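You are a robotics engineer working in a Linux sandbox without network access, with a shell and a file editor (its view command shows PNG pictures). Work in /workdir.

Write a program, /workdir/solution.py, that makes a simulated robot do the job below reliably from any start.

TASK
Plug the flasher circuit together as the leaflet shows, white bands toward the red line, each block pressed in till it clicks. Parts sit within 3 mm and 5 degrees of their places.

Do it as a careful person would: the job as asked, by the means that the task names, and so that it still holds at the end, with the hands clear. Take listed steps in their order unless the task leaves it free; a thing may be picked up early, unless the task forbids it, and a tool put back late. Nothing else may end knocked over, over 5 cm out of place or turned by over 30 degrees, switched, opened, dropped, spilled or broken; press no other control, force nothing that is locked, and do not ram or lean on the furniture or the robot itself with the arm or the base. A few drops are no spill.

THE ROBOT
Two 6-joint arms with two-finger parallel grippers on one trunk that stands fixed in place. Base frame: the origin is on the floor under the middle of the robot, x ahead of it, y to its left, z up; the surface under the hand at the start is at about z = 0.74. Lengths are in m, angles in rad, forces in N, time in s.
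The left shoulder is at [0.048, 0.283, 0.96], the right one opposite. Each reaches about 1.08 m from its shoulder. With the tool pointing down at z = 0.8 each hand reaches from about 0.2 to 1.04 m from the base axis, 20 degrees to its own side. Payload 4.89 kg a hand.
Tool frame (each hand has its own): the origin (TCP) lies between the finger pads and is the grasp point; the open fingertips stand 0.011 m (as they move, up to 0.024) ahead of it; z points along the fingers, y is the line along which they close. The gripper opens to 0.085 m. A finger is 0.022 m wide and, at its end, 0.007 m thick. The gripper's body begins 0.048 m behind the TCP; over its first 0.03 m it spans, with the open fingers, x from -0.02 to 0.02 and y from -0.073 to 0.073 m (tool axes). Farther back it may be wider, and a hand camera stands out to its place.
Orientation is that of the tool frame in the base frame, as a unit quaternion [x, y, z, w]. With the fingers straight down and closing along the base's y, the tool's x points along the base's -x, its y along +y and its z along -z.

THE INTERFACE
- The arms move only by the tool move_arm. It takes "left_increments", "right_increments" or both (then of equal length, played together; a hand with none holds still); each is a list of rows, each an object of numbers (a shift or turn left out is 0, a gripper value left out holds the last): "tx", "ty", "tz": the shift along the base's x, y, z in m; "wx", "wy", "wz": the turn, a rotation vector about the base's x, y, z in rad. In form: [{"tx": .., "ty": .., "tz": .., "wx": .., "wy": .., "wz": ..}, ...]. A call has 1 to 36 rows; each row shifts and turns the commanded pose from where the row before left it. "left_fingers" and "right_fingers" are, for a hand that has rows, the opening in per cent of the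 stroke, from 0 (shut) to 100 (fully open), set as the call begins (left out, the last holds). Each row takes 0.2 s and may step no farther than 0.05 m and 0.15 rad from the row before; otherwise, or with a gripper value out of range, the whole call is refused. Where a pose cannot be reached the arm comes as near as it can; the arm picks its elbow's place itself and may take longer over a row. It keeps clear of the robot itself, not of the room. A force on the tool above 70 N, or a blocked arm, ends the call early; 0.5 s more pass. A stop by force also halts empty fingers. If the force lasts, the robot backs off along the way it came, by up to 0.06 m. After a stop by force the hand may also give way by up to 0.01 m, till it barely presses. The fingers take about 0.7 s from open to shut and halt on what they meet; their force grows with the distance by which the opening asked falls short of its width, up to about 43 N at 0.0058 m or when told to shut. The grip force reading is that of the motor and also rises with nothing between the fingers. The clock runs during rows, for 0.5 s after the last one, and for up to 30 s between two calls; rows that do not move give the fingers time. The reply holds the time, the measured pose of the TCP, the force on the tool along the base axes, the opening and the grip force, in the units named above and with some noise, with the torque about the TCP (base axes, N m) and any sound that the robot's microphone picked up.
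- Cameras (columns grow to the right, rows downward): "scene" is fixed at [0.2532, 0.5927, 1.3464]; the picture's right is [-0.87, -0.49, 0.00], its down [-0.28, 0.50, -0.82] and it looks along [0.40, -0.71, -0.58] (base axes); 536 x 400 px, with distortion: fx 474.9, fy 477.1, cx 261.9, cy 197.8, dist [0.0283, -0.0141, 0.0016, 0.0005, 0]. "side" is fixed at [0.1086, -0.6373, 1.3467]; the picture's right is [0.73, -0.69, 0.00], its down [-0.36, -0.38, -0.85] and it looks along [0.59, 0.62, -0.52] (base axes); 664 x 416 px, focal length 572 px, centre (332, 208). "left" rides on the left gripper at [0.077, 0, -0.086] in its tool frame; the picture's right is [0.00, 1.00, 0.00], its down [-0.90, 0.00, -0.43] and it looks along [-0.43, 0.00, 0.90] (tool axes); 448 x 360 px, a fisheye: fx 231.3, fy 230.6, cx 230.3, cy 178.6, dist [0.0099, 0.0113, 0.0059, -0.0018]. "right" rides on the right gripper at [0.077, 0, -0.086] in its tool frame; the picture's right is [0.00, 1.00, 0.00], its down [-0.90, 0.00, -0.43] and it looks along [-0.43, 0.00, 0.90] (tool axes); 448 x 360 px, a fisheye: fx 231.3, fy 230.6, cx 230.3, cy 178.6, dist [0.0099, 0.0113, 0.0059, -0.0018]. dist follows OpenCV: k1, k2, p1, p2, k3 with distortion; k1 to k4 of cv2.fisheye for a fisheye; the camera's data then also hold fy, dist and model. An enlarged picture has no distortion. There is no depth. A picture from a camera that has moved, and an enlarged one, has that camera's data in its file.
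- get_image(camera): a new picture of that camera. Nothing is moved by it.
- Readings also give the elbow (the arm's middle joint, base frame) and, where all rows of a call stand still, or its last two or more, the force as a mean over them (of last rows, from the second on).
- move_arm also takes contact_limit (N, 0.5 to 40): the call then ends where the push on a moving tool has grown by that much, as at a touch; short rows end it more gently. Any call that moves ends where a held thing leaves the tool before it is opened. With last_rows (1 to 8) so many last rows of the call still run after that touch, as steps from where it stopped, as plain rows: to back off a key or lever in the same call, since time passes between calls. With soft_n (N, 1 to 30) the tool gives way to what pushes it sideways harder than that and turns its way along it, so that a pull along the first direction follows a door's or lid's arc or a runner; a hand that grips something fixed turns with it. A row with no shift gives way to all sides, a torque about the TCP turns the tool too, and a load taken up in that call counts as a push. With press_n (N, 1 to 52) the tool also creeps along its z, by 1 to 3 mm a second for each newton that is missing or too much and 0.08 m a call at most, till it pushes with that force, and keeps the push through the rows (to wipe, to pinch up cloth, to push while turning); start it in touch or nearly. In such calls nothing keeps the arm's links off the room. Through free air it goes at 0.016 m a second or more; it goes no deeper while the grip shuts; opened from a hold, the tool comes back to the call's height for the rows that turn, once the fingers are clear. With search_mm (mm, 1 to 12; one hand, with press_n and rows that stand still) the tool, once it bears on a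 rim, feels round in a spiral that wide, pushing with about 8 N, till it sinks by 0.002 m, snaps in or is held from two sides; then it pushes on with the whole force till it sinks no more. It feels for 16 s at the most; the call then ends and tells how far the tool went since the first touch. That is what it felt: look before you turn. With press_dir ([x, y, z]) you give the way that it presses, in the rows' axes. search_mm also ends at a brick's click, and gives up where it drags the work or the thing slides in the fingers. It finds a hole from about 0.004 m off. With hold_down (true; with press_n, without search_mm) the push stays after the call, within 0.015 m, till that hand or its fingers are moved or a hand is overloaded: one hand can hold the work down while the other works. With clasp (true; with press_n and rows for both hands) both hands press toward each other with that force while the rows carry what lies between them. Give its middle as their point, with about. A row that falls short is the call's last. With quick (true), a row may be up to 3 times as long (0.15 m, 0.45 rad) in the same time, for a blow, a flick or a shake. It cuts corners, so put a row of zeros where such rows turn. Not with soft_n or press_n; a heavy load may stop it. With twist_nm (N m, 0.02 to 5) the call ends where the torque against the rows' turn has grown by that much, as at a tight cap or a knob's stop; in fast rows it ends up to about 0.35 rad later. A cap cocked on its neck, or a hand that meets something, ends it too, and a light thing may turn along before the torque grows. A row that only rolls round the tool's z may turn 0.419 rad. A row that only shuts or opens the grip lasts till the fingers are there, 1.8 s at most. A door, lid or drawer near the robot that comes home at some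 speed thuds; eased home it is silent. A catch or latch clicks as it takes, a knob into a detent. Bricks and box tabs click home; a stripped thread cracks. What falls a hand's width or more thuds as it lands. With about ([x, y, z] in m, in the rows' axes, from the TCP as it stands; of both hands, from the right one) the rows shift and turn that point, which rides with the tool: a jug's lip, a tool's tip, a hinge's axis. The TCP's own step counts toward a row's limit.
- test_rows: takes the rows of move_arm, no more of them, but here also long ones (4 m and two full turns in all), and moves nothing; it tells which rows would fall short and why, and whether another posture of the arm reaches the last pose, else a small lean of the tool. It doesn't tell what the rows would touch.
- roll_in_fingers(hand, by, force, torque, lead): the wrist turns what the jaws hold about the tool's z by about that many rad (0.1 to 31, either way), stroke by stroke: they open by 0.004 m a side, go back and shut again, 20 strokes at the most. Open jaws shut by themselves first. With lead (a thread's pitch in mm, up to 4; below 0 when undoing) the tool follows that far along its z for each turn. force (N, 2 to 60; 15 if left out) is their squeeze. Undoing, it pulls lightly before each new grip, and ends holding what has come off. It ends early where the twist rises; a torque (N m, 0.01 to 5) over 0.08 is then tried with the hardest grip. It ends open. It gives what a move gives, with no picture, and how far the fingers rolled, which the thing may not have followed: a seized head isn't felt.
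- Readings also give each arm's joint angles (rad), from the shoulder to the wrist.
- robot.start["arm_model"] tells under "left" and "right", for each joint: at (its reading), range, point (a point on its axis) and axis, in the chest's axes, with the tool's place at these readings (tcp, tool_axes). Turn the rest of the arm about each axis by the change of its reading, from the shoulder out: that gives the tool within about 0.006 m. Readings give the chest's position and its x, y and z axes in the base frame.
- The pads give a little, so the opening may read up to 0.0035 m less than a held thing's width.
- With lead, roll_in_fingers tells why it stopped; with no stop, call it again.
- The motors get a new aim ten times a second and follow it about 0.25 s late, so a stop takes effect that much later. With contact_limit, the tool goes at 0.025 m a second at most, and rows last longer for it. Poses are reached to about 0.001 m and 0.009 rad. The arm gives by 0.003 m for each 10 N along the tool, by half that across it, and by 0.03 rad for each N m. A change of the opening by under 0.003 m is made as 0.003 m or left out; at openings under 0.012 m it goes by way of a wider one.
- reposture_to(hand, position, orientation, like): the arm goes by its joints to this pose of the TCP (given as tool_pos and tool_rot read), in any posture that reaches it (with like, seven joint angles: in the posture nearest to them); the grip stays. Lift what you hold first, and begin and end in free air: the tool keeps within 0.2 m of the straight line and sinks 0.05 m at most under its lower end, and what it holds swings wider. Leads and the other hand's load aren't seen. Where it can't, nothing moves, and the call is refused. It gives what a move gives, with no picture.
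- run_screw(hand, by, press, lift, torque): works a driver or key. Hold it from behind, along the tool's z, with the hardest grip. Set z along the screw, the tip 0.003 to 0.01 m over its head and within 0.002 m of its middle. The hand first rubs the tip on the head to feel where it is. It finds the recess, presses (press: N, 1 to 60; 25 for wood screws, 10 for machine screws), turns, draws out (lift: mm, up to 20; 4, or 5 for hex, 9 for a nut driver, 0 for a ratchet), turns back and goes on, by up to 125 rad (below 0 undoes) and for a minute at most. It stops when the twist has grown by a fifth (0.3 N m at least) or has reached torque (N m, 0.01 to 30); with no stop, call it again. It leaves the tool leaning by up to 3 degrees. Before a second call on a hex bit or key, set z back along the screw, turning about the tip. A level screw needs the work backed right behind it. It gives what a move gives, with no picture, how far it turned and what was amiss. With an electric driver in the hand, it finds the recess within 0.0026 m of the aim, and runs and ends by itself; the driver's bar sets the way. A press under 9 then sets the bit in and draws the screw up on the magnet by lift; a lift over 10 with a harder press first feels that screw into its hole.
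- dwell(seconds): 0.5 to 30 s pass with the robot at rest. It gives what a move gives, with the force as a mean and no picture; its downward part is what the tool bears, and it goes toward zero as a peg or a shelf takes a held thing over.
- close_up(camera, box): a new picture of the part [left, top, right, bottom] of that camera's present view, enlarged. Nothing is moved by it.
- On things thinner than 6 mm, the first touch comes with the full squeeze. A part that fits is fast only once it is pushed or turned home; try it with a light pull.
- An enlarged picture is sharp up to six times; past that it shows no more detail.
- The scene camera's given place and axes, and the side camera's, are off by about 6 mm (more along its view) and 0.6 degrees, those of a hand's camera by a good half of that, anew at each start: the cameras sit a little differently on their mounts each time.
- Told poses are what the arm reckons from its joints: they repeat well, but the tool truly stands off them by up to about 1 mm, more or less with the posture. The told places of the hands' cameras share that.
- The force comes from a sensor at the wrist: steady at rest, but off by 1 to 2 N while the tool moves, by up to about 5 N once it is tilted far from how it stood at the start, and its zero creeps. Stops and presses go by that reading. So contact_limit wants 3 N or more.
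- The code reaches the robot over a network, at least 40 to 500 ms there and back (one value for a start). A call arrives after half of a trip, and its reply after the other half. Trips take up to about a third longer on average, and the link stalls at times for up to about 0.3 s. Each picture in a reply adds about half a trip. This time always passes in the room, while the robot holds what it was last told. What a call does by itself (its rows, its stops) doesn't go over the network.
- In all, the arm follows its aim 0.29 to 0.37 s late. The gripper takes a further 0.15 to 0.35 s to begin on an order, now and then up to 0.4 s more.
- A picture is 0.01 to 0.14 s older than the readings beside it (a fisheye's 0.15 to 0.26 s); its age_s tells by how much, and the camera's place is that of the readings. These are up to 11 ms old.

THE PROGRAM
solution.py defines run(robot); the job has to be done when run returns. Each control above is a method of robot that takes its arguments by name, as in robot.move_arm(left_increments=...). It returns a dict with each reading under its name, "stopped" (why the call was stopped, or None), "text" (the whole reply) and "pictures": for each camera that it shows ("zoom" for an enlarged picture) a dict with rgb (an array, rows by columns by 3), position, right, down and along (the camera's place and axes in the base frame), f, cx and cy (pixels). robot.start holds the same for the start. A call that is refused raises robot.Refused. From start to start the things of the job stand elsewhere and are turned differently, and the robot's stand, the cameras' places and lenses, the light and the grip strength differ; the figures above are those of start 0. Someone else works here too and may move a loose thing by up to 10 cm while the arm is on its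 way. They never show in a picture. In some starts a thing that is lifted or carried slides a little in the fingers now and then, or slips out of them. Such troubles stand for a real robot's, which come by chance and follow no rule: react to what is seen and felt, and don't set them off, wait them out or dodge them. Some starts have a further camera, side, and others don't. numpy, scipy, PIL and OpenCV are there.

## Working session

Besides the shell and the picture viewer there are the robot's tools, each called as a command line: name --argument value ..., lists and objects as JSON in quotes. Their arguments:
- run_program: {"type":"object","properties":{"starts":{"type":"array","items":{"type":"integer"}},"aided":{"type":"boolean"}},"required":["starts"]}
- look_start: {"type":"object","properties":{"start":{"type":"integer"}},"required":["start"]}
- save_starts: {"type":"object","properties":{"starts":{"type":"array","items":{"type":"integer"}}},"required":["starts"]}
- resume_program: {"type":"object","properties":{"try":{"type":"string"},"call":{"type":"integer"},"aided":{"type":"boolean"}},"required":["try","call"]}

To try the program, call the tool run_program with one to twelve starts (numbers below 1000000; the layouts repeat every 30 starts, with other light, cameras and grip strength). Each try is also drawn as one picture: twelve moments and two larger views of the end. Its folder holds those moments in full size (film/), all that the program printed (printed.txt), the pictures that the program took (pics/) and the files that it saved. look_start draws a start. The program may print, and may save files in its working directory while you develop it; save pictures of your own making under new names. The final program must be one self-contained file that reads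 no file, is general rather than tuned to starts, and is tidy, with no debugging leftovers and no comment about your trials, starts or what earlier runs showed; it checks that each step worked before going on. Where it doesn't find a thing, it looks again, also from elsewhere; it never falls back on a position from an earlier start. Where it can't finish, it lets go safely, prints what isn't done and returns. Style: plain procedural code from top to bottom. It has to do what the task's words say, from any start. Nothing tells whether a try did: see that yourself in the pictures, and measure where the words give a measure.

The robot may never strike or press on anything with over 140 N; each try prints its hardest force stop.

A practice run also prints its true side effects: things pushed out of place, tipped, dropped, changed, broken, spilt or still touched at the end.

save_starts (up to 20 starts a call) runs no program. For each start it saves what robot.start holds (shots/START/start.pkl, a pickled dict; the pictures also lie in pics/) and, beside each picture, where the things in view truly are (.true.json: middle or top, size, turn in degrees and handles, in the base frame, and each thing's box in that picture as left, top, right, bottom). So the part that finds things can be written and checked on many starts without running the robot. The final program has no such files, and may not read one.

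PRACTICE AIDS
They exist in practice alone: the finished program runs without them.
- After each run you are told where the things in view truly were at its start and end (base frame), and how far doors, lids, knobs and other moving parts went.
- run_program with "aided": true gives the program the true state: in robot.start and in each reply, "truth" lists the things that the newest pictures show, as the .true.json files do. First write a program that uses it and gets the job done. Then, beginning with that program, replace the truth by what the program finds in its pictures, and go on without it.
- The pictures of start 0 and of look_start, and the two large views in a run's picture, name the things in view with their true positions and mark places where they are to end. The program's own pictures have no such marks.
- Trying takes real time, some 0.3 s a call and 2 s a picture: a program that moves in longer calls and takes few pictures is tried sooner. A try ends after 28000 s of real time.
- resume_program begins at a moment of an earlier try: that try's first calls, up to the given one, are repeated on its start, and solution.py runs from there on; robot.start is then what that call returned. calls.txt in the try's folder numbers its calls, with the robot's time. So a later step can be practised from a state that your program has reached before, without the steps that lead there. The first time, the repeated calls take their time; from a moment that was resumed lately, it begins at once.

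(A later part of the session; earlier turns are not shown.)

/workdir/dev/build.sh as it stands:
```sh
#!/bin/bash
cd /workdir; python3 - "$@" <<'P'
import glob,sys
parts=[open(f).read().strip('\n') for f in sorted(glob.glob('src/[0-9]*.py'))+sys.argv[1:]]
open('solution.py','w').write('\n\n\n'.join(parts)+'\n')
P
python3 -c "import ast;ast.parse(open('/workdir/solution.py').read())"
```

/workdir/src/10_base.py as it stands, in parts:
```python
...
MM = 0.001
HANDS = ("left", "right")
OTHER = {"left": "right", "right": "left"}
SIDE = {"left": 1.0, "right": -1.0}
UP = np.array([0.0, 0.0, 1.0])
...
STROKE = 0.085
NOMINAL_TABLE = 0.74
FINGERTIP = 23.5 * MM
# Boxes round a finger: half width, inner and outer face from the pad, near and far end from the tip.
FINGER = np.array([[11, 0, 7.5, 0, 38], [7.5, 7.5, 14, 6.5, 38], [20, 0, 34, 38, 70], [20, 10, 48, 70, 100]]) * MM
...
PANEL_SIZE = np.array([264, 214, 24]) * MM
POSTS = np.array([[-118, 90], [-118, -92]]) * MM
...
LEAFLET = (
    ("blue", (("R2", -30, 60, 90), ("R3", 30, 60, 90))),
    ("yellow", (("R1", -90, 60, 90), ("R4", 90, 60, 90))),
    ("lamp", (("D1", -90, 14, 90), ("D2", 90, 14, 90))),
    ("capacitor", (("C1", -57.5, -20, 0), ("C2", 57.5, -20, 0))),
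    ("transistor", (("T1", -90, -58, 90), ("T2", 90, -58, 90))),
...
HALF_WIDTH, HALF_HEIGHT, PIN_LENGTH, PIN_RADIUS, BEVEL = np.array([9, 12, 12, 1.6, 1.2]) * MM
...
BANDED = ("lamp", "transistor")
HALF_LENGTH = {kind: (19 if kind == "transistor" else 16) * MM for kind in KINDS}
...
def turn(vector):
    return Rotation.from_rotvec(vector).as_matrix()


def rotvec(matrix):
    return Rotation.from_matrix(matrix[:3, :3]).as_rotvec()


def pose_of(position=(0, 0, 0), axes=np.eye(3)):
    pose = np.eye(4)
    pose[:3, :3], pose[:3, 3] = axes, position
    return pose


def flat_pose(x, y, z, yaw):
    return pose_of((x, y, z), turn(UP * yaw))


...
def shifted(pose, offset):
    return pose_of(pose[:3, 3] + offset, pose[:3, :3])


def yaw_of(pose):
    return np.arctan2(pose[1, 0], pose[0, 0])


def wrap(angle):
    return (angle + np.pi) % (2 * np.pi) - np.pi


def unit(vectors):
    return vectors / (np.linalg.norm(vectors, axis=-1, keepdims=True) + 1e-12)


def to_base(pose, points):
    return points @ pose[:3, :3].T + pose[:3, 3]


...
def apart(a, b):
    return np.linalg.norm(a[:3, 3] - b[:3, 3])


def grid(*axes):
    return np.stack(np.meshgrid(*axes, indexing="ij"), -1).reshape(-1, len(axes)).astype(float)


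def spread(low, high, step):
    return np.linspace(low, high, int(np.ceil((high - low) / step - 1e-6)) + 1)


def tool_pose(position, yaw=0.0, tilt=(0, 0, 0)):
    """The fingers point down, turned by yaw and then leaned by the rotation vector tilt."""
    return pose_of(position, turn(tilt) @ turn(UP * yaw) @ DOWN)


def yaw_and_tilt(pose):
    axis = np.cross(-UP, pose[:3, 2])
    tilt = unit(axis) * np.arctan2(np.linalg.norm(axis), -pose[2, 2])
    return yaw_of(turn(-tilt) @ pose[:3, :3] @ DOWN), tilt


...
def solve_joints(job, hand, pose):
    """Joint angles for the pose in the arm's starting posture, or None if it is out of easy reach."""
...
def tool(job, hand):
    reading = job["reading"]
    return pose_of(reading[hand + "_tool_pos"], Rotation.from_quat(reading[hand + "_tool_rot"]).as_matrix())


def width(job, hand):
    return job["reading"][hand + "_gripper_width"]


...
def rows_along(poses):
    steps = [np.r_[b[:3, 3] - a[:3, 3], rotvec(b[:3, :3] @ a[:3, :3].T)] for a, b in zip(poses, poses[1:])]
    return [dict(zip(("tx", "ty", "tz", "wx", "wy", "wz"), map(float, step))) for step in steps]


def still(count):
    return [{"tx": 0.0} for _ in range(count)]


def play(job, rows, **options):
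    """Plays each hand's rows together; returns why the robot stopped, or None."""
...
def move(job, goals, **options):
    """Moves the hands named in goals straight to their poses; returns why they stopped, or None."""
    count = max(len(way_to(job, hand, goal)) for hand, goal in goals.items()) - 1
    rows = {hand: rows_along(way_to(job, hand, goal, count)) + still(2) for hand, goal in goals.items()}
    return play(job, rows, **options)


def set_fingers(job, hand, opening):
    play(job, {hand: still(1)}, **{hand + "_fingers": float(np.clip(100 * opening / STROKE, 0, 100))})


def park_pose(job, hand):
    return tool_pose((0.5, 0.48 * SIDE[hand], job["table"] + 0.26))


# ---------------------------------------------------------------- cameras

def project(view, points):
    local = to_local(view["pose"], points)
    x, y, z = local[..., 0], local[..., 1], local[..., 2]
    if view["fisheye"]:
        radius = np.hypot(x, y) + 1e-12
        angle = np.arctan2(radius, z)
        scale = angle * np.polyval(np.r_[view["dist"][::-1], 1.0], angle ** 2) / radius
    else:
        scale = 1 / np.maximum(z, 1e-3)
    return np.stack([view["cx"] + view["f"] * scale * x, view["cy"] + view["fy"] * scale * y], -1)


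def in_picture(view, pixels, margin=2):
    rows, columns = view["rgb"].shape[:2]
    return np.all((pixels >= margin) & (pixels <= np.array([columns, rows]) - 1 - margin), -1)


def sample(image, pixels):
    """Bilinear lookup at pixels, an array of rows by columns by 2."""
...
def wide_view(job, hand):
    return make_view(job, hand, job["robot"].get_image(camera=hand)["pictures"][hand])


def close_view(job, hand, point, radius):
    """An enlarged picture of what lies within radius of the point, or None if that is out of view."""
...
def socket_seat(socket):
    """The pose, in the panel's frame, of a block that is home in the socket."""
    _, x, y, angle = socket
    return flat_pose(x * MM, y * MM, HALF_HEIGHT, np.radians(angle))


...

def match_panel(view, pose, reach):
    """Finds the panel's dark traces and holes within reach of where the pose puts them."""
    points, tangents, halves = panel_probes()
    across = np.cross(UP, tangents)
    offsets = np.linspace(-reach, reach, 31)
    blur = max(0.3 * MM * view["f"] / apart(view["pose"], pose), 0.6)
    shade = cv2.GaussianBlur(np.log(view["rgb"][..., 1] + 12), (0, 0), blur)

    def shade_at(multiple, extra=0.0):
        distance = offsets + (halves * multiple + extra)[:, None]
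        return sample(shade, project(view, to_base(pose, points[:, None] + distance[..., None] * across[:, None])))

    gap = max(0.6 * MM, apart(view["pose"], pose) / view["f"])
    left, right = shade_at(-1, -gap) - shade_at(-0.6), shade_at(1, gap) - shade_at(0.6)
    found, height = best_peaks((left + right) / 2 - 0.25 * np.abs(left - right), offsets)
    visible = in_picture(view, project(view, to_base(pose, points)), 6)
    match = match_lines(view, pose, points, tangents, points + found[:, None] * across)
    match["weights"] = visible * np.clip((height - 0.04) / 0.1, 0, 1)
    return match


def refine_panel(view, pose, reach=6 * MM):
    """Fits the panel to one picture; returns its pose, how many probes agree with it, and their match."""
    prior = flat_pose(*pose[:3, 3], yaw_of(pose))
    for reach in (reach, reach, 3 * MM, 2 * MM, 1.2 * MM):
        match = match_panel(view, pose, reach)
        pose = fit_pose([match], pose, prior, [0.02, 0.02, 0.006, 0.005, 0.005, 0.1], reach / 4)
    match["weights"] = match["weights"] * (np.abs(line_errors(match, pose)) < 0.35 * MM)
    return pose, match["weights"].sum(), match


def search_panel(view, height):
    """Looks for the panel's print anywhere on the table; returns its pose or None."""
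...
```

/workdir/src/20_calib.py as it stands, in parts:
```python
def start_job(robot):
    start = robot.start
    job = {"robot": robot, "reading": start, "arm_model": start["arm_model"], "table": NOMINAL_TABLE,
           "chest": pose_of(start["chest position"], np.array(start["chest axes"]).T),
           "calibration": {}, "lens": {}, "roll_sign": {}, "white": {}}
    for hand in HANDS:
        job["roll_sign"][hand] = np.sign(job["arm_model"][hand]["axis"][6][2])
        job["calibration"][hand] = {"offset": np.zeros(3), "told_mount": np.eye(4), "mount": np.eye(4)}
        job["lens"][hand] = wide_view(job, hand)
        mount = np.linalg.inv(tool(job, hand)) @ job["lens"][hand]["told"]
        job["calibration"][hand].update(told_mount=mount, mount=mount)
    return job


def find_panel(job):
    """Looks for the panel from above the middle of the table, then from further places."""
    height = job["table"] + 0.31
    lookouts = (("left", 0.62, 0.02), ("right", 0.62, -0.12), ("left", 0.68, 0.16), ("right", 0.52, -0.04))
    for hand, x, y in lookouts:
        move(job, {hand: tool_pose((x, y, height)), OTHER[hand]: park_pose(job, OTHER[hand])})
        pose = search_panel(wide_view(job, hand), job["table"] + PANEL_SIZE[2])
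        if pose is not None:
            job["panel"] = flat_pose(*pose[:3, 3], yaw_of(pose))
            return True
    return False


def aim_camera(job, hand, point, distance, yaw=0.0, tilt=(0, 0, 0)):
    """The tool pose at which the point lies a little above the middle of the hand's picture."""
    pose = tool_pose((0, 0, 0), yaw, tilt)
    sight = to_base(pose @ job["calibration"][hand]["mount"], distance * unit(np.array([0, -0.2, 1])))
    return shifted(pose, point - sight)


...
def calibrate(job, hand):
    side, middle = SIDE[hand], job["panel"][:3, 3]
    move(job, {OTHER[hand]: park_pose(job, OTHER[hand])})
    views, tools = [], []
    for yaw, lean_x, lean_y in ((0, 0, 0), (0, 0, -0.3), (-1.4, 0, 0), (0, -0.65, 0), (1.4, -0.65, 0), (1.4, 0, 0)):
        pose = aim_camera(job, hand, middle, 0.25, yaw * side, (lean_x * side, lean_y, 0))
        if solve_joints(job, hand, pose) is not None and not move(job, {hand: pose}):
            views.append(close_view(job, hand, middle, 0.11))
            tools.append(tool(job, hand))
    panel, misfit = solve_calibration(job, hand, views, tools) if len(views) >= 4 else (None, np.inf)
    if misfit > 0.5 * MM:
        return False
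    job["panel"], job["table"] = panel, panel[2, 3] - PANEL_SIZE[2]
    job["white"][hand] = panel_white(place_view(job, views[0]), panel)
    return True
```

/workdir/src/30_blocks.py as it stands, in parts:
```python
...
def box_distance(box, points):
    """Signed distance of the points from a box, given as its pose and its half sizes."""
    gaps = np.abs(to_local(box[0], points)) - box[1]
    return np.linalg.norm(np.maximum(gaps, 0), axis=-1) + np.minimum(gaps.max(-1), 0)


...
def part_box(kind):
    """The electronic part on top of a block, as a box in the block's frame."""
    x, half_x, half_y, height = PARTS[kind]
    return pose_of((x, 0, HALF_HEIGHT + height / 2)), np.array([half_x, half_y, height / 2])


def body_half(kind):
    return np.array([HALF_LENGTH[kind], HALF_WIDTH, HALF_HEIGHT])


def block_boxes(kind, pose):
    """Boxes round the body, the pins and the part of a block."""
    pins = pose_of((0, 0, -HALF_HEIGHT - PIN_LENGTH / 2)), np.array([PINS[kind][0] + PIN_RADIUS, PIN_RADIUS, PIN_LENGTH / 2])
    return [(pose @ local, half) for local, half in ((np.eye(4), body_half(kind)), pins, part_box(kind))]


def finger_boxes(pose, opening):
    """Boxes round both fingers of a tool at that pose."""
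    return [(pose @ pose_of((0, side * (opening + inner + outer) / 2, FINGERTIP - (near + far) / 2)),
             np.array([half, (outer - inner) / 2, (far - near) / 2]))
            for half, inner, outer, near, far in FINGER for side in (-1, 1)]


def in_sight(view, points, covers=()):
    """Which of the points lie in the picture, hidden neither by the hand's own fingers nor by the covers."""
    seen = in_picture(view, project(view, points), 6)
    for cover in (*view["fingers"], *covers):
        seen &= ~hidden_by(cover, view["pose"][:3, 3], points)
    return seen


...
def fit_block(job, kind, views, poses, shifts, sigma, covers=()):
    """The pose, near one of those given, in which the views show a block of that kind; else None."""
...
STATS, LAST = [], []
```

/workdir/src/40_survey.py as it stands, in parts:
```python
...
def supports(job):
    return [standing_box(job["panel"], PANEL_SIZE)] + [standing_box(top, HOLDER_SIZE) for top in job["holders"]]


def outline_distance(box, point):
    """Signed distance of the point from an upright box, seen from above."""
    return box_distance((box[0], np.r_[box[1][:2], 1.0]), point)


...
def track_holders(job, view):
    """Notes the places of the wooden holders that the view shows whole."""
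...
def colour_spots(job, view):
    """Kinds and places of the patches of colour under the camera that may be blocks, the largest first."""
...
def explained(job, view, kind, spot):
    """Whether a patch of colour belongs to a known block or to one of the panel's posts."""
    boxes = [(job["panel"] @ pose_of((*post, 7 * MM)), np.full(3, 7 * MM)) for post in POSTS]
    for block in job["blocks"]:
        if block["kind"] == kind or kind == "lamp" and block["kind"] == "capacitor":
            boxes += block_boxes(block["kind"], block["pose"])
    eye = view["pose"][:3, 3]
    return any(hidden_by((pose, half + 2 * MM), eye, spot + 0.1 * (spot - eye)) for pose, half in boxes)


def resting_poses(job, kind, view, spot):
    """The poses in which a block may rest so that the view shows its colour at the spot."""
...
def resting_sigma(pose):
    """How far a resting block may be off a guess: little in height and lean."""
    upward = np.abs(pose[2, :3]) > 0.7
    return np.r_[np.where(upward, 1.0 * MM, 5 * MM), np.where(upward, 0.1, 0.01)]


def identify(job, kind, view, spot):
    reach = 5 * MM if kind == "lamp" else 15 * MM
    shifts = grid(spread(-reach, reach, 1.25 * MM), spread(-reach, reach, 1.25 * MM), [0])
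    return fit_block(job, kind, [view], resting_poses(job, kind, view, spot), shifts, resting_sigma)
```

```bash
cd /workdir && python3 - <<'E'
s=open('src/10_base.py').read()
s=s.replace('''NOMINAL_TABLE = 0.74
''','''NOMINAL_TABLE = 0.74
TRAVEL_HEIGHT = 0.13
''')
a=s.index('def set_fingers'); b=s.index('# ---------------------------------------------------------------- cameras')
s=s[:a]+'''def set_fingers(job, hand, opening):
    play(job, {hand: still(1)}, **{hand + "_fingers": float(np.clip(100 * opening / STROKE, 0, 100))})


def backed(pose, distance):
    """The tool's pose drawn back along its fingers."""
    return pose @ pose_of((0, 0, -distance))


def travel(job, hand, goal):
    """Goes to the goal high enough to clear the blocks and far enough back to clear the leaflet."""
    level, limit = job["table"] + TRAVEL_HEIGHT, job["panel"][0, 3] + 0.09
    start, end = (shifted(pose, UP * max(level - pose[2, 3], 0)) for pose in (tool(job, hand), goal))
    near_start, near_end = (shifted(pose, (min(limit - pose[0, 3], 0), 0, 0)) for pose in (start, end))
    route = [start, near_start, near_end, end] if apart(start, end) > 0.06 else [start, end]
    for pose in route + [goal]:
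        present = tool(job, hand)
        if apart(pose, present) > 3 * MM or np.linalg.norm(rotvec(present.T @ pose)) > 0.03:
            if move(job, {hand: pose}):
                return False
    return apart(goal, tool(job, hand)) < 6 * MM


def park(job, hand):
    return travel(job, hand, tool_pose((0.5, 0.48 * SIDE[hand], job["table"] + 0.26)))


'''+s[b:]
s=s.replace('''def match_panel(view, pose, reach):''','''def match_panel(view, pose, reach, covers):''')
s=s.replace('''    visible = in_picture(view, project(view, to_base(pose, points)), 6)
''','')
s=s.replace('''match["weights"] = visible * np.clip(''','''match["weights"] = in_sight(view, to_base(pose, points), covers) * np.clip(''')
s=s.replace('''def refine_panel(view, pose, reach=6 * MM):''','''def refine_panel(view, pose, reach=6 * MM, covers=()):''').replace("match = match_panel(view, pose, reach)","match = match_panel(view, pose, reach, covers)")
open('src/10_base.py','w').write(s)

s=open('src/20_calib.py').read()
s=s.replace('''"calibration": {}, "lens": {}, "roll_sign": {}, "white": {}}''','''"panel": flat_pose(0.65, 0, NOMINAL_TABLE + PANEL_SIZE[2], 0), "holders": [], "blocks": [], "plugged": {},
           "calibration": {}, "lens": {}, "roll_sign": {}, "white": {}, "surveys": 0}''')
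a=s.index('def find_panel'); b=s.index('def aim_camera')
s=s[:a]+'''def find_panel(job, hands=HANDS):
    """Looks for the panel from above the middle of the table, then from further places."""
    for (x, y), hand in itertools.product(((0.62, 0.02), (0.68, 0.15), (0.55, -0.1)), hands):
        park(job, OTHER[hand])
        move(job, {hand: shifted(tool(job, hand), UP * (job["table"] + 0.31 - tool(job, hand)[2, 3]))})
        move(job, {hand: tool_pose((x, y * SIDE[hand], job["table"] + 0.31))})
        pose = search_panel(wide_view(job, hand), job["table"] + PANEL_SIZE[2])
        if pose is not None:
            job["panel"] = flat_pose(*pose[:2, 3], job["panel"][2, 3], yaw_of(pose))
            return True
    return False


'''+s[b:]
s=s.replace("    move(job, {OTHER[hand]: park_pose(job, OTHER[hand])})\n","    park(job, OTHER[hand])\n")
open('src/20_calib.py','w').write(s)

s=open('src/40_survey.py').read()
s=s.replace('''    for block in job["blocks"]:
        if block["kind"] == kind''','''    for block in known_blocks(job):
        if block["kind"] == kind''')
s=s.replace('''def outline_distance''','''def known_blocks(job):
    """The loose blocks and those that are plugged in."""
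    return job["blocks"] + [{"kind": kind, "pose": job["panel"] @ seat} for kind, seat in job["plugged"].values()]


def obstacles(job, but=None):
    """Boxes round everything that stands on the table, but for one block."""
    posts = [(job["panel"] @ pose_of((*post, 7 * MM)), np.full(3, 7 * MM)) for post in POSTS]
    blocks = [box for block in known_blocks(job) if block is not but for box in block_boxes(block["kind"], block["pose"])]
    return supports(job) + posts + blocks


def forget(job, block):
    job["blocks"] = [other for other in job["blocks"] if other is not block]


def outline_distance''')
a=s.index('def identify')
s=s[:a]+'''def identify(job, hand, kind, spot):
    """Takes a closer look at a spot of colour; notes the block there and returns it, or None."""
    view = close_view(job, hand, spot, 0.05)
    if view is None:
        return None
    reach = 5 * MM if kind == "lamp" else 15 * MM
    shifts = grid(spread(-reach, reach, 1.25 * MM), spread(-reach, reach, 1.25 * MM), [0])
    pose = fit_block(job, kind, [view], resting_poses(job, kind, view, spot), shifts, resting_sigma)
    if pose is None or any(apart(pose, job["panel"] @ seat) < 12 * MM for _, seat in job["plugged"].values()):
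        return None
    block = {"kind": kind, "pose": pose, "view": view}
    job["blocks"] = [other for other in job["blocks"] if apart(other["pose"], pose) > 16 * MM] + [block]
    return block


def scan(job, hand):
    """Notes the holders and any new blocks under the hand's camera."""
    view = wide_view(job, hand)
    track_holders(job, view)
    for kind, spot in colour_spots(job, view):
        if not explained(job, view, kind, spot):
            identify(job, hand, kind, spot)


def survey(job):
    """Scans the table round the panel with both hands; each further survey looks from other places."""
    back, outward, yaw = ((0, 0, 0), (0.05, 0.11, 0.5), (0.02, 0.05, -0.5))[job["surveys"] % 3]
    job["surveys"] += 1
    x, y = job["panel"][:2, 3]
    for hand in HANDS:
        park(job, OTHER[hand])
        for ahead, aside in ((-0.08, 0.12), (0.03, 0.12), (0.13, 0.12), (0.13, 0.33), (0.03, 0.33), (-0.08, 0.33)):
            pose = tool_pose((x + ahead - back, y + SIDE[hand] * (aside + outward * np.sign(aside - 0.2)), job["table"] + 0.19), yaw)
            if solve_joints(job, hand, pose) is not None and not move(job, {hand: pose}):
                scan(job, hand)


def inspect(job, block):
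    """Looks afresh at a block and round it; returns the block as it now lies, or None if it is not there."""
    forget(job, block)
    kind, middle = block["kind"], block["pose"][:3, 3]
    spot = to_base(block["pose"], part_box(kind)[0][:3, 3] * (kind == "lamp"))
    hand = "left" if middle[1] > 0 else "right"
    park(job, OTHER[hand])
    for yaw in (0, 1.2 * SIDE[hand]):
        if travel(job, hand, tool_pose(middle + UP * 0.15, yaw)):
            found = identify(job, hand, kind, spot)
            scan(job, hand)
            if found is not None:
                return found
    return None
'''
open('src/40_survey.py','w').write(s)
E
cat > src/50_plan.py <<'E'
# ---------------------------------------------------------------- planning

@functools.cache
def holds(kind, style):
    """Poses of a block in the tool's frame: held from the "top", by its "ends", or from one "side"."""
    closing, approach, depth = {"top": (1, 2, 17.5 * MM), "ends": (0, 1, 18.5 * MM),
                                "side": (1, 0, HALF_LENGTH[kind] + 11 * MM)}[style]
    return [pose_of((0, 0, depth), axes) for axes in Rotation.create_group("O").as_matrix().round()
            if axes[1, closing] and axes[2, approach] and axes[2, 2] < 1]


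def grip_size(kind, hold):
    return 2 * body_half(kind)[np.abs(hold[1, :3]).argmax()]


def tool_for(pose, hold):
    """Where the tool is when it has that hold of a block at the pose."""
    return pose @ np.linalg.inv(hold)


@functools.cache
def finger_points(opening):
    boxes = finger_boxes(np.eye(4), opening)
    return np.concatenate([to_base(pose, grid(*(spread(-h, h, 4 * MM) for h in half))) for pose, half in boxes])


def room(job, points, boxes):
    """How far the points stay from the boxes, up to 2 cm; nothing if they touch the table."""
    points = points[points[:, 2] < job["table"] + 0.08]
    if len(points) == 0:
        return 0.02
    middle = points.mean(0)
    reach = np.linalg.norm(points - middle, axis=1).max() + 0.02
    gaps = [box_distance(box, points).min() for box in boxes if box_distance(box, middle) < reach]
    return min(gaps + [0.02]) if points[:, 2].min() > job["table"] + MM else 0.0


def reachable(job, hand, pose, distance):
    """Whether the hand can be at the pose and at that distance back from it."""
    return all(solve_joints(job, hand, backed(pose, back)) is not None for back in (0, distance))


def effort(hand, pose):
    """Less for a tool that is upright, on its own side, and has its camera away from the leaflet."""
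    return -SIDE[hand] * pose[1, 3] + 0.05 * pose[0, 0] + (1 + pose[2, 2])


def grasps(job, block, styles):
    """The ways in which a hand can close on the block where it lies, the best first."""
    kind, boxes, found = block["kind"], obstacles(job, block), []
    for style in styles:
        for hold, offset, slack in itertools.product(holds(kind, style), (0, -3 * MM, 3 * MM), (12 * MM, 7 * MM)):
            hold = shifted(hold, (offset, 0, 0))
            pose, opening = tool_for(block["pose"], hold), grip_size(kind, hold) + slack
            if pose[2, 2] > -0.7 or offset and style != "ends":
                continue
            gap = room(job, to_base(pose, finger_points(opening)), boxes)
            cost = 10 * (abs(offset) - slack) - 80 * min(gap, 3.5 * MM)
            found += [{"block": block, "hand": hand, "style": style, "hold": hold, "opening": opening, "cost": cost + effort(hand, pose)}
                      for hand in HANDS if gap > job["margin"] and reachable(job, hand, pose, 0.1)]
    return sorted(found, key=lambda grasp: grasp["cost"])


def choose_seat(job, hand, kind, hold, sockets):
    """The cost, socket and seat in the panel's frame that suit a held block best, or None."""
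    options = []
    for socket, flip in itertools.product(sockets, (0,) if kind in BANDED else (0, np.pi)):
        seat = socket_seat(socket) @ flat_pose(0, 0, 0, flip)
        pose = tool_for(job["panel"] @ seat, hold)
        if reachable(job, hand, pose, 0.05):
            options.append((effort(hand, pose), socket, seat))
    return min(options, key=lambda option: option[0], default=None)


def meeting_pose(job, giver, hold, yaw):
    """A block's pose over the panel, with its top toward the taker and both hands leaning by 45 degrees."""
    top, along = (turn(UP * yaw) @ unit(np.array([0, -SIDE[giver], rise])) for rise in (1.0, -1.0))
    y = along * np.sign(hold[2, 1])
    return pose_of(job["panel"][:3, 3] + UP * 0.08, np.c_[np.cross(y, top), y, top])


def choose_meeting(job, giver, kind, hold, sockets):
    """The cost, the block's pose and the taker's hold for a hand-over that leads to a socket, or None."""
    taker, options = OTHER[giver], []
    for yaw, taken in itertools.product((0, 0.4, -0.4), holds(kind, "top")):
        meeting = meeting_pose(job, giver, hold, yaw)
        if reachable(job, giver, tool_for(meeting, hold), 0.06) and reachable(job, taker, tool_for(meeting, taken), 0.1):
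            seat = choose_seat(job, taker, kind, taken, sockets)
            if seat is not None:
                options.append((seat[0] + abs(yaw) + 0.02 * tool_for(meeting, taken)[0, 0], meeting, taken))
    return min(options, key=lambda option: option[0], default=None)


def choose_grasp(job, block, sockets):
    """The best grasp from which the block can go on into one of the sockets, or None."""
    for grasp in grasps(job, block, ("top", "ends")):
        onward = choose_seat if grasp["style"] == "top" else choose_meeting
        if onward(job, grasp["hand"], block["kind"], grasp["hold"], sockets) is not None:
            return grasp
    return None


def choose_drag(job, block):
    """The hand, its pose and the shortest free shift that leave room to grasp a lying block, or None."""
    kind, pose, boxes = block["kind"], block["pose"], obstacles(job, block)
    hold = min(holds(kind, "ends"), key=lambda hold: tool_for(pose, hold)[2, 2])
    body = np.concatenate([to_base(box, grid(*(spread(-h, h, 3 * MM) for h in half))) for box, half in block_boxes(kind, pose)])
    body = body[body[:, 2] > pose[2, 3] - 3 * MM]
    fingers = to_base(tool_for(pose, hold), finger_points(grip_size(kind, hold) + 12 * MM))
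    hand = "left" if pose[1, 3] > 0 else "right"
    top = pose[:3, 3] + UP * (np.abs(pose[2, :3]) @ body_half(kind) + FINGERTIP)
    presses = [tool_pose(top, wrap(2 * yaw_of(pose)) / 2 + yaw) for yaw in (0, -np.pi / 2, np.pi / 2)]
    presses = [press for press in presses if reachable(job, hand, press, 0.05)]
    press = max(presses, key=lambda press: room(job, to_base(press, finger_points(0)), boxes), default=None)
    if press is None:
        return None
    moving = np.r_[body, to_base(press, finger_points(0))]
    least, front = min(room(job, moving, boxes) - 0.5 * MM, MM), min(pose[0, 3], job["panel"][0, 3] - 0.15)
    ways = [turn(UP * yaw)[0] for yaw in yaw_of(pose) + np.arange(24) * np.pi / 12]
    for distance in spread(6 * MM, 0.12, 6 * MM):
        ways = [way for way in ways if room(job, moving + way * distance, boxes) > least and pose[0, 3] + way[0] * distance >= front]
        gaps = [room(job, fingers + way * distance, boxes) for way in ways]
        if max(gaps, default=0) > job["margin"] + 5 * MM:
            return hand, press, ways[np.argmax(gaps)] * (distance + 3 * MM)
    return None
E
cat > src/60_handle.py <<'E'
# ---------------------------------------------------------------- handling

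def holding(job, hand, kind, hold):
    return -4 * MM < width(job, hand) - grip_size(kind, hold) < 2 * MM


def twins(kind):
    """Half turns that leave a block's body as it is."""
    turns = ((0, 0, 0), (1, 0, 0), (0, 1, 0), (0, 0, 1)) if kind in BANDED else ((0, 0, 0), (1, 0, 0))
    return [pose_of(axes=turn(np.pi * np.array(axis))) for axis in turns]


def image_shifts(view, pose, reach):
    """Shifts of the pose across the camera's line of sight."""
    sight = unit(pose[:3, 3] - view["pose"][:3, 3])
    right = unit(np.cross(view["pose"][:3, 1], sight))
    steps = spread(-reach, reach, 0.8 * MM)
    return grid(steps, steps) @ np.array([right, np.cross(sight, right)])


def measure_held(job, hand, kind, hold):
    """The block's pose in the tool's frame as the hand's camera sees it, or None."""
    view = close_view(job, hand, (tool(job, hand) @ hold)[:3, 3], 0.035)
    flips = (0, np.pi) if kind in BANDED else (0,)
    poses = [view["tool"] @ pose_of(hold[:3, 3], turn((0, pitch, 0)) @ hold[:3, :3] @ turn(UP * flip))
             for pitch in spread(-0.6, 0.6, 0.06) for flip in flips]
    closing = np.abs(hold[1, :3]) > 0.7
    sigma = np.r_[np.full(3, 3 * MM), np.where(closing, 0.1, 0.01)]
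    pose = fit_block(job, kind, [view], poses, image_shifts(view, poses[0], 10 * MM), lambda _: sigma)
    return None if pose is None else np.linalg.inv(view["tool"]) @ pose


def pick_up(job, grasp):
    """Measures the block from close by, closes on it and lifts it; returns the hold or None."""
    block, hand, hold = grasp["block"], grasp["hand"], grasp["hold"]
    kind = block["kind"]
    park(job, OTHER[hand])
    set_fingers(job, hand, grasp["opening"])
    above = backed(tool_for(block["pose"], hold), 0.045)
    view = close_view(job, hand, block["pose"][:3, 3], 0.035) if travel(job, hand, above) else None
    if view is None:
        return None
    views = [view, block["view"]] if block["view"]["hand"] == hand else [view]
    pose = fit_block(job, kind, views, [block["pose"] @ twin for twin in twins(kind)], image_shifts(view, block["pose"], 4 * MM),
                     lambda guess: resting_sigma(guess) * 3)
    if pose is None or np.linalg.norm(rotvec(pose.T @ block["pose"])) > 0.25:
        return None
    goal = tool_for(pose, hold)
    if style_is_flat(goal):
        goal = tool_pose(goal[:3, 3], yaw_and_tilt(goal)[0])
    move(job, {hand: backed(goal, 0.025)})
    if move(job, {hand: goal}, contact_limit=5.0) and apart(goal, tool(job, hand)) > 2 * MM:
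        job["margin"] += 2 * MM
        move(job, {hand: above})
        return None
    set_fingers(job, hand, 0)
    if not holding(job, hand, kind, hold):
        set_fingers(job, hand, grasp["opening"])
        move(job, {hand: above})
        return None
    forget(job, block)
    move(job, {hand: backed(goal, 0.02)}, contact_limit=30.0)
    move(job, {hand: above})
    return hold if holding(job, hand, kind, hold) else None


def style_is_flat(pose):
    return pose[2, 2] < -np.cos(0.05)


def hand_over(job, giver, kind, hold, sockets):
    """Passes a block that is held by its ends to the other hand; returns that hand's hold or None."""
    taker = OTHER[giver]
    choice = choose_meeting(job, giver, kind, hold, sockets)
    if choice is None or not travel(job, giver, tool_for(choice[1], hold)):
        return None
    hold = measure_held(job, giver, kind, hold)
    choice = None if hold is None else choose_meeting(job, giver, kind, hold, sockets)
    if choice is None:
        return None
    _, meeting, taken = choice
    move(job, {giver: tool_for(meeting, hold)})
    set_fingers(job, taker, 0.03)
    goal = tool_for(meeting, taken)
    if not travel(job, taker, backed(goal, 0.1)) or move(job, {taker: backed(goal, 0.05)}) or not holding(job, giver, kind, hold):
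        return None
    expected = tool(job, giver) @ hold
    view = close_view(job, taker, expected[:3, 3], 0.035)
    pose = fit_block(job, kind, [view], [expected], image_shifts(view, expected, 6 * MM),
                     lambda _: np.r_[np.full(3, 1.5 * MM), np.full(3, 0.01)], finger_boxes(tool(job, giver), width(job, giver)))
    if pose is None:
        return None
    goal = tool_for(pose, taken)
    move(job, {taker: backed(goal, 0.03)})
    if move(job, {taker: goal}, contact_limit=5.0) and apart(goal, tool(job, taker)) > 2 * MM:
        return None
    set_fingers(job, taker, 0)
    if not holding(job, taker, kind, taken):
        return None
    set_fingers(job, giver, grip_size(kind, hold) + 14 * MM)
    move(job, {giver: backed(tool(job, giver), 0.06)})
    return taken


def sight_panel(job, hand, covers):
    """Brings the panel's pose up to date from where the hand is; returns whether it was there."""
    blocks = [box for block in known_blocks(job) for box in block_boxes(block["kind"], block["pose"])]
    pose, agreeing, _ = refine_panel(wide_view(job, hand), job["panel"], covers=blocks + covers)
    if agreeing > 40:
        job["panel"] = flat_pose(*pose[:3, 3], yaw_of(pose))
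    return agreeing > 40


def line_up(job, hand, kind, hold, sockets):
    """Brings the pins just over a socket; returns the hold, the socket and the seat, or None."""
    for _ in range(6):
        choice = choose_seat(job, hand, kind, hold, sockets)
        if choice is None:
            return None
        _, socket, seat = choice
        goal = tool_for(shifted(job["panel"] @ seat, UP * (PIN_LENGTH + 4 * MM)), hold)
        near = apart(goal, tool(job, hand)) < 0.03
        if near:
            move(job, {hand: goal})
        elif not travel(job, hand, shifted(goal, UP * 0.02)):
            return None
        seen = measure_held(job, hand, kind, hold) if holding(job, hand, kind, hold) else None
        if seen is None:
            return None
        hold = seen
        if not sight_panel(job, hand, block_boxes(kind, tool(job, hand) @ hold)):
            if not find_panel(job, [hand]):
                return None
            continue
        error = np.linalg.inv(job["panel"] @ seat) @ tool(job, hand) @ hold
        tips = to_base(error, np.array([0, 0, -HALF_HEIGHT - PIN_LENGTH]))
        if near and np.linalg.norm(tips[:2]) < 0.5 * MM and np.linalg.norm(rotvec(error)) < 0.03:
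            return hold, socket, seat
    return None


def press_home(job, hand, home):
    """Slides the pins in and presses till the block clicks; returns whether it did."""
    move(job, {hand: shifted(home, UP * 2 * MM)}, contact_limit=8.0)
    if tool(job, hand)[2, 3] - home[2, 3] > 7 * MM:
        return False
    for push in (22.0, 30.0, 38.0):
        play(job, {hand: still(8)}, press_n=push)
        if job["reading"].get("heard"):
            return True
    return False


def plug_in(job, hand, kind, hold, sockets):
    """Presses the held block into one of the sockets and lets go; returns whether it is home."""
    park(job, OTHER[hand])
    for _ in range(3):
        lined_up = line_up(job, hand, kind, hold, sockets)
        if lined_up is None:
            return False
        hold, socket, seat = lined_up
        above = tool(job, hand)
        if press_home(job, hand, tool_for(job["panel"] @ seat, hold)):
            set_fingers(job, hand, 0.03)
            move(job, {hand: shifted(above, UP * 0.04)})
            job["plugged"][socket[0]] = kind, seat
            return True
        move(job, {hand: above})
    return False


def drag_clear(job, block):
    """Slides a lying block away from what is in the fingers' way, with the shut fingertips on its face."""
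    choice = choose_drag(job, block)
    if choice is None:
        return
    hand, press, shift = choice
    park(job, OTHER[hand])
    set_fingers(job, hand, 0)
    if travel(job, hand, backed(press, 0.015)):
        move(job, {hand: backed(press, -4 * MM)}, contact_limit=3.0)
        if apart(press, tool(job, hand)) < 3 * MM:
            poses = [shifted(press, s * shift) for s in spread(0, 1, 3 * MM / np.linalg.norm(shift))]
            play(job, {hand: still(2) + rows_along(poses) + still(1)}, press_n=5.0)
            block["pose"] = shifted(block["pose"], shift)
        move(job, {hand: backed(tool(job, hand), 0.04)})
    set_fingers(job, hand, 0.045)
E
cat > src/70_main.py <<'E'
# ---------------------------------------------------------------- the job

def try_one_block(job, kind, sockets):
    """Takes one step toward filling one of the open sockets."""
    loose = [block for block in job["blocks"] if block["kind"] == kind]
    if not loose:
        survey(job)
        return
    block = inspect(job, max(loose, key=lambda block: block["pose"][2, 2]))
    if block is None:
        return
    grasp = choose_grasp(job, block, sockets)
    if grasp is None:
        drag_clear(job, block)
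        return
    hand, hold = grasp["hand"], pick_up(job, grasp)
    if hold is not None and grasp["style"] == "ends":
        hand, hold = OTHER[hand], hand_over(job, hand, kind, hold, sockets)
        assert hold is not None
    if hold is not None:
        assert plug_in(job, hand, kind, hold, sockets)


def run(robot):
    job = start_job(robot)
    if not find_panel(job) or not all(calibrate(job, hand) for hand in HANDS):
        print("Nothing is plugged in: the panel was not found.")
        return
    for kind, sockets in LEAFLET:
        job["margin"] = 2 * MM
        for _ in range(8):
            empty = [socket for socket in sockets if socket[0] not in job["plugged"]]
            if empty:
                try_one_block(job, kind, empty)
    for hand in HANDS:
        park(job, hand)
E
cat > dev/trace.py <<'E'
import pickle, time
_log={'fits':[], 'panels':[]}; _n=[0]; _J={}
def _r(a,k=1,s=1e3): return np.round(np.asarray(a,float)*s,k).tolist()
def _pk(v): return dict(v,rgb=v['rgb'].astype('u1'))
def _wrap(name,post):
    f=globals()[name]
    def g(*a,**k):
        r=f(*a,**k); post(r,*a,**k); return r
    globals()[name]=g
def _P(*a): print('[%d %.0f]'%(_n[0],_J['job']['reading']['time'] if 'job' in _J else 0),*a)
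class _Robot:
    def __init__(s,r): s._r=r; s.start=r.start; s.Refused=r.Refused
    def __getattr__(s,n):
        f=getattr(s._r,n)
        def g(*a,**k):
            _n[0]+=1; r=f(*a,**k)
            if n=='move_arm' and (r.get('stopped') or r.get('heard') or 'press_n' in k):
                h='left' if 'left_increments' in k else 'right'
                _P('  move',h,{x:y for x,y in k.items() if 'incr' not in x},r[h+'_tool_pos'],r[h+'_wrist_force'],r[h+'_gripper_width'],'heard',r.get('heard'),str(r.get('stopped'))[:110])
            return r
        return g
def _fit(r,job,kind,views,poses,shifts,sigma,covers=()):
    import inspect as _i
    who=_i.stack()[2].function
    _log['fits'].append(dict(n=_n[0],who=who,kind=kind,views=[_pk(v) for v in views[:1]],pose=LAST[0],ok=r is not None,guess=poses[len(poses)//2] if len(poses)>4 else poses[0],covers=covers))
    x=''
    if who in('pick_up','hand_over'):
        d=np.linalg.inv(poses[0])@LAST[0]; x='d %s %s'%(_r(d[:3,3]),_r(rotvec(d),1,57.3))
    if who=='measure_held':
        d=np.linalg.inv(views[0]['tool'])@LAST[0]; R=d[:3,:3]@d[:3,:3].round().T; x='hold %s %s'%(_r(d[:3,3]),_r(rotvec(R),1,57.3) if abs(np.linalg.det(R)-1)<.01 else d[:3,:3].round(2).tolist())
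    if who=='identify': x='%s up %s'%(_r(LAST[0][:3,3],0),_r(LAST[0][2,:3],2,1))
    _P(' fit#%d'%(len(_log['fits'])-1),who,kind,views[0]['hand'],'ok' if r is not None else 'NO',_r(STATS,2,1),_r(LAST[1][:2],0,1),x)
_wrap('fit_block',_fit)
_wrap('start_job',lambda r,*a:_J.update(job=r))
_wrap('calibrate',lambda r,job,h:_P('calibrate',h,r,_r(job['panel'][:3,3]),_r(yaw_of(job['panel']),2,57.3)))
_wrap('find_panel',lambda r,job,*a:_P('find_panel',r,_r(job['panel'][:3,3])))
_wrap('survey',lambda r,job:_P('survey',sorted(b['kind'] for b in job['blocks']),len(job['holders'])))
_wrap('choose_grasp',lambda r,*a:_P('GRASP',r and (r['block']['kind'],r['hand'],r['style'],_r(r['hold'][:3,3]),_r(r['opening']))))
_wrap('choose_drag',lambda r,*a:_P('DRAG',r and (r[0],_r(r[2]))))
_wrap('sight_panel',lambda r,job,*a:_P(' panel',r,round(_J.get('agree',0)),_r(job['panel'][:3,3]),_r(yaw_of(job['panel']),2,57.3)))
_wrap('refine_panel',lambda r,*a,**k:_J.update(agree=r[1]))
for _f in('pick_up','hand_over','line_up'):
    _wrap(_f,lambda r,job,*a,_f=_f:_P(_f,r is not None,[job['reading'][h+'_gripper_width'] for h in HANDS],[job['reading'][h+'_wrist_force'] for h in HANDS]))
_wrap('press_home',lambda r,job,hand,home:_P('PRESS',r,_r(tool(job,hand)[:3,3]-home[:3,3])))
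_wrap('plug_in',lambda r,job,*a:_P('PLUG',r,list(job['plugged'])))
_run=run
def run(robot):
    t=time.time()
    try: _run(_Robot(robot))
    finally:
        _log['job']={k:v for k,v in _J['job'].items() if k not in('robot','blocks')}
        pickle.dump(_log,open('log.pkl','wb')); print('real',time.time()-t)
E
dev/build.sh dev/trace.py
```

```text
(no output)
```

run_program --starts '[0]'

```text
start 0: the program crashed; ended at 778 s after 446 calls; force stops 0; side effects: flash coupling b is still touched; picture: runs/011_start0/film.png
truly, at the start (base frame, m): plug-in panel middle [0.674, 0.021, 0.759], turned -90.0 degrees; blue resistor block middle [0.523, 0.074, 0.749], turned 178.0 degrees; capacitor block middle [0.75, 0.201, 0.749], turned -102.0 degrees; lamp block middle [0.505, -0.04, 0.749], turned 4.0 degrees; transistor block middle [0.509, 0.193, 0.749], turned -139.0 degrees; yellow resistor block middle [0.816, 0.221, 0.749], turned -53.0 degrees; yellow resistor block middle [0.592, -0.148, 0.765], turned -73.0 degrees; transistor block middle [0.656, -0.362, 0.749], turned 108.0 degrees; lamp block middle [0.763, -0.158, 0.749], turned 16.0 degrees; capacitor block middle [0.763, -0.247, 0.749], turned 113.0 degrees; blue resistor block middle [0.536, -0.22, 0.749], turned -23.0 degrees; purple resistor block middle [0.612, -0.282, 0.765], turned -90.0 degrees; purple resistor block middle [0.682, 0.25, 0.765], turned -90.0 degrees; block holder middle [0.647, -0.23, 0.748], turned -90.0 degrees; block holder middle [0.647, 0.25, 0.748], turned -90.0 degrees; solder spool middle [0.657, -0.615, 0.755], turned -90.0 degrees
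truly, at the end (base frame, m): plug-in panel middle [0.674, 0.02, 0.759], turned -90.0 degrees; blue resistor block middle [0.733, -0.01, 0.773], turned 89.0 degrees; capacitor block middle [0.75, 0.201, 0.749], turned -102.0 degrees; lamp block middle [0.687, -0.07, 0.775], turned -90.0 degrees; transistor block middle [0.509, 0.193, 0.749], turned -139.0 degrees; yellow resistor block middle [0.816, 0.221, 0.749], turned -53.0 degrees; yellow resistor block middle [0.592, -0.148, 0.765], turned -73.0 degrees; transistor block middle [0.656, -0.362, 0.749], turned 108.0 degrees; lamp block middle [0.688, 0.11, 0.775], turned -91.0 degrees; capacitor block middle [0.654, 0.076, 0.791], turned -91.0 degrees; blue resistor block middle [0.734, 0.05, 0.773], turned -91.0 degrees; purple resistor block middle [0.682, 0.25, 0.765], turned -90.0 degrees; block holder middle [0.647, 0.25, 0.748], turned -90.0 degrees; leaflet middle [0.916, -0.09, 0.873], turned -88.0 degrees; block holder middle [0.647, -0.23, 0.748], turned -90.0 degrees; solder spool middle [0.657, -0.615, 0.755], turned -90.0 degrees
-0.1]
[423 745]  panel True 203 [673.7, 19.7, 763.9] -90.39
[425 748]  fit#132 measure_held capacitor left ok [43.5, 44.86, 0.78, 0.89, -1.0] [44.0, 27.0] hold [-0.6, 0.2, 18.4] [0.1, -7.3, -0.1]
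[426 748]  panel True 185 [673.6, 19.7, 764.0] -90.4
[426 748] line_up True [0.0179, 0.0456] [[0.0, 0.0, -0.4], [-0.1, 0.0, 0.5]]
[427 748]   move left {'contact_limit': 8.0} [0.6544, 0.0785, 0.8062] [-0.1, 1.0, 1.7] 0.0179 heard None stopped in row 1 (left hand): the force on the tool changed by as much as was asked; the commanded pose now li
[427 750] PRESS False [0.1, -0.5, 11.8]
[430 753]  fit#133 measure_held capacitor left ok [40.04, 42.64, 0.81, 0.9, -1.0] [40.0, 27.0] hold [-1.1, 0.3, 18.4] [0.1, -0.2, -0.2]
[431 753]  panel True 190 [673.8, 19.9, 763.9] -90.38
[433 761]  fit#134 measure_held capacitor left ok [70.12, 47.33, 0.9, 0.93, -1.0] [70.0, 56.0] hold [-1.4, 0.4, 18.7] [0.2, 1.3, -0.3]
[434 761]  panel True 138 [672.8, 21.0, 763.6] -90.37
[436 764]  fit#135 measure_held capacitor left ok [68.26, 46.08, 0.88, 0.92, -1.0] [68.0, 58.0] hold [-1.3, 0.3, 18.7] [0.3, -1.0, -0.4]
[437 764]  panel True 122 [672.7, 20.9, 763.6] -90.45
[439 766]  fit#136 measure_held capacitor left ok [72.68, 49.61, 0.93, 0.96, -1.0] [73.0, 59.0] hold [-1.3, 0.4, 18.9] [0.3, -2.8, -0.5]
[440 766]  panel True 125 [672.9, 20.8, 763.7] -90.42
[442 774]  fit#137 measure_held capacitor left ok [46.18, 48.7, 0.85, 0.87, -1.0] [46.0, 32.0] hold [-1.1, 0.4, 18.7] [0.4, -5.4, -0.6]
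[443 774]  panel True 184 [673.7, 19.9, 764.0] -90.38
[445 777]  fit#138 measure_held capacitor left ok [46.59, 48.16, 0.84, 0.87, -1.0] [47.0, 27.0] hold [-0.9, 0.4, 18.6] [0.5, -7.1, -0.7]
[446 777]  panel True 184 [673.9, 19.9, 763.9] -90.38
[446 777] line_up False [0.0179, 0.0456] [[0.5, 0.6, 0.0], [0.5, -0.3, 0.6]]
[446 777] PLUG False ['R3', 'R2', 'D1', 'D2']
real 1541.7423179149628
Traceback (most recent call last):
  File "solution.py", line 1317, in run
    try: _run(_Robot(robot))
         ~~~~^^^^^^^^^^^^^^^
  File "solution.py", line 1264, in run
    try_one_block(job, kind, empty)
    ~~~~~~~~~~~~~^^^^^^^^^^^^^^^^^^
  File "solution.py", line 1251, in try_one_block
    assert plug_in(job, hand, kind, hold, sockets)
           ~~~~~~~^^^^^^^^^^^^^^^^^^^^^^^^^^^^^^^^
AssertionError
```

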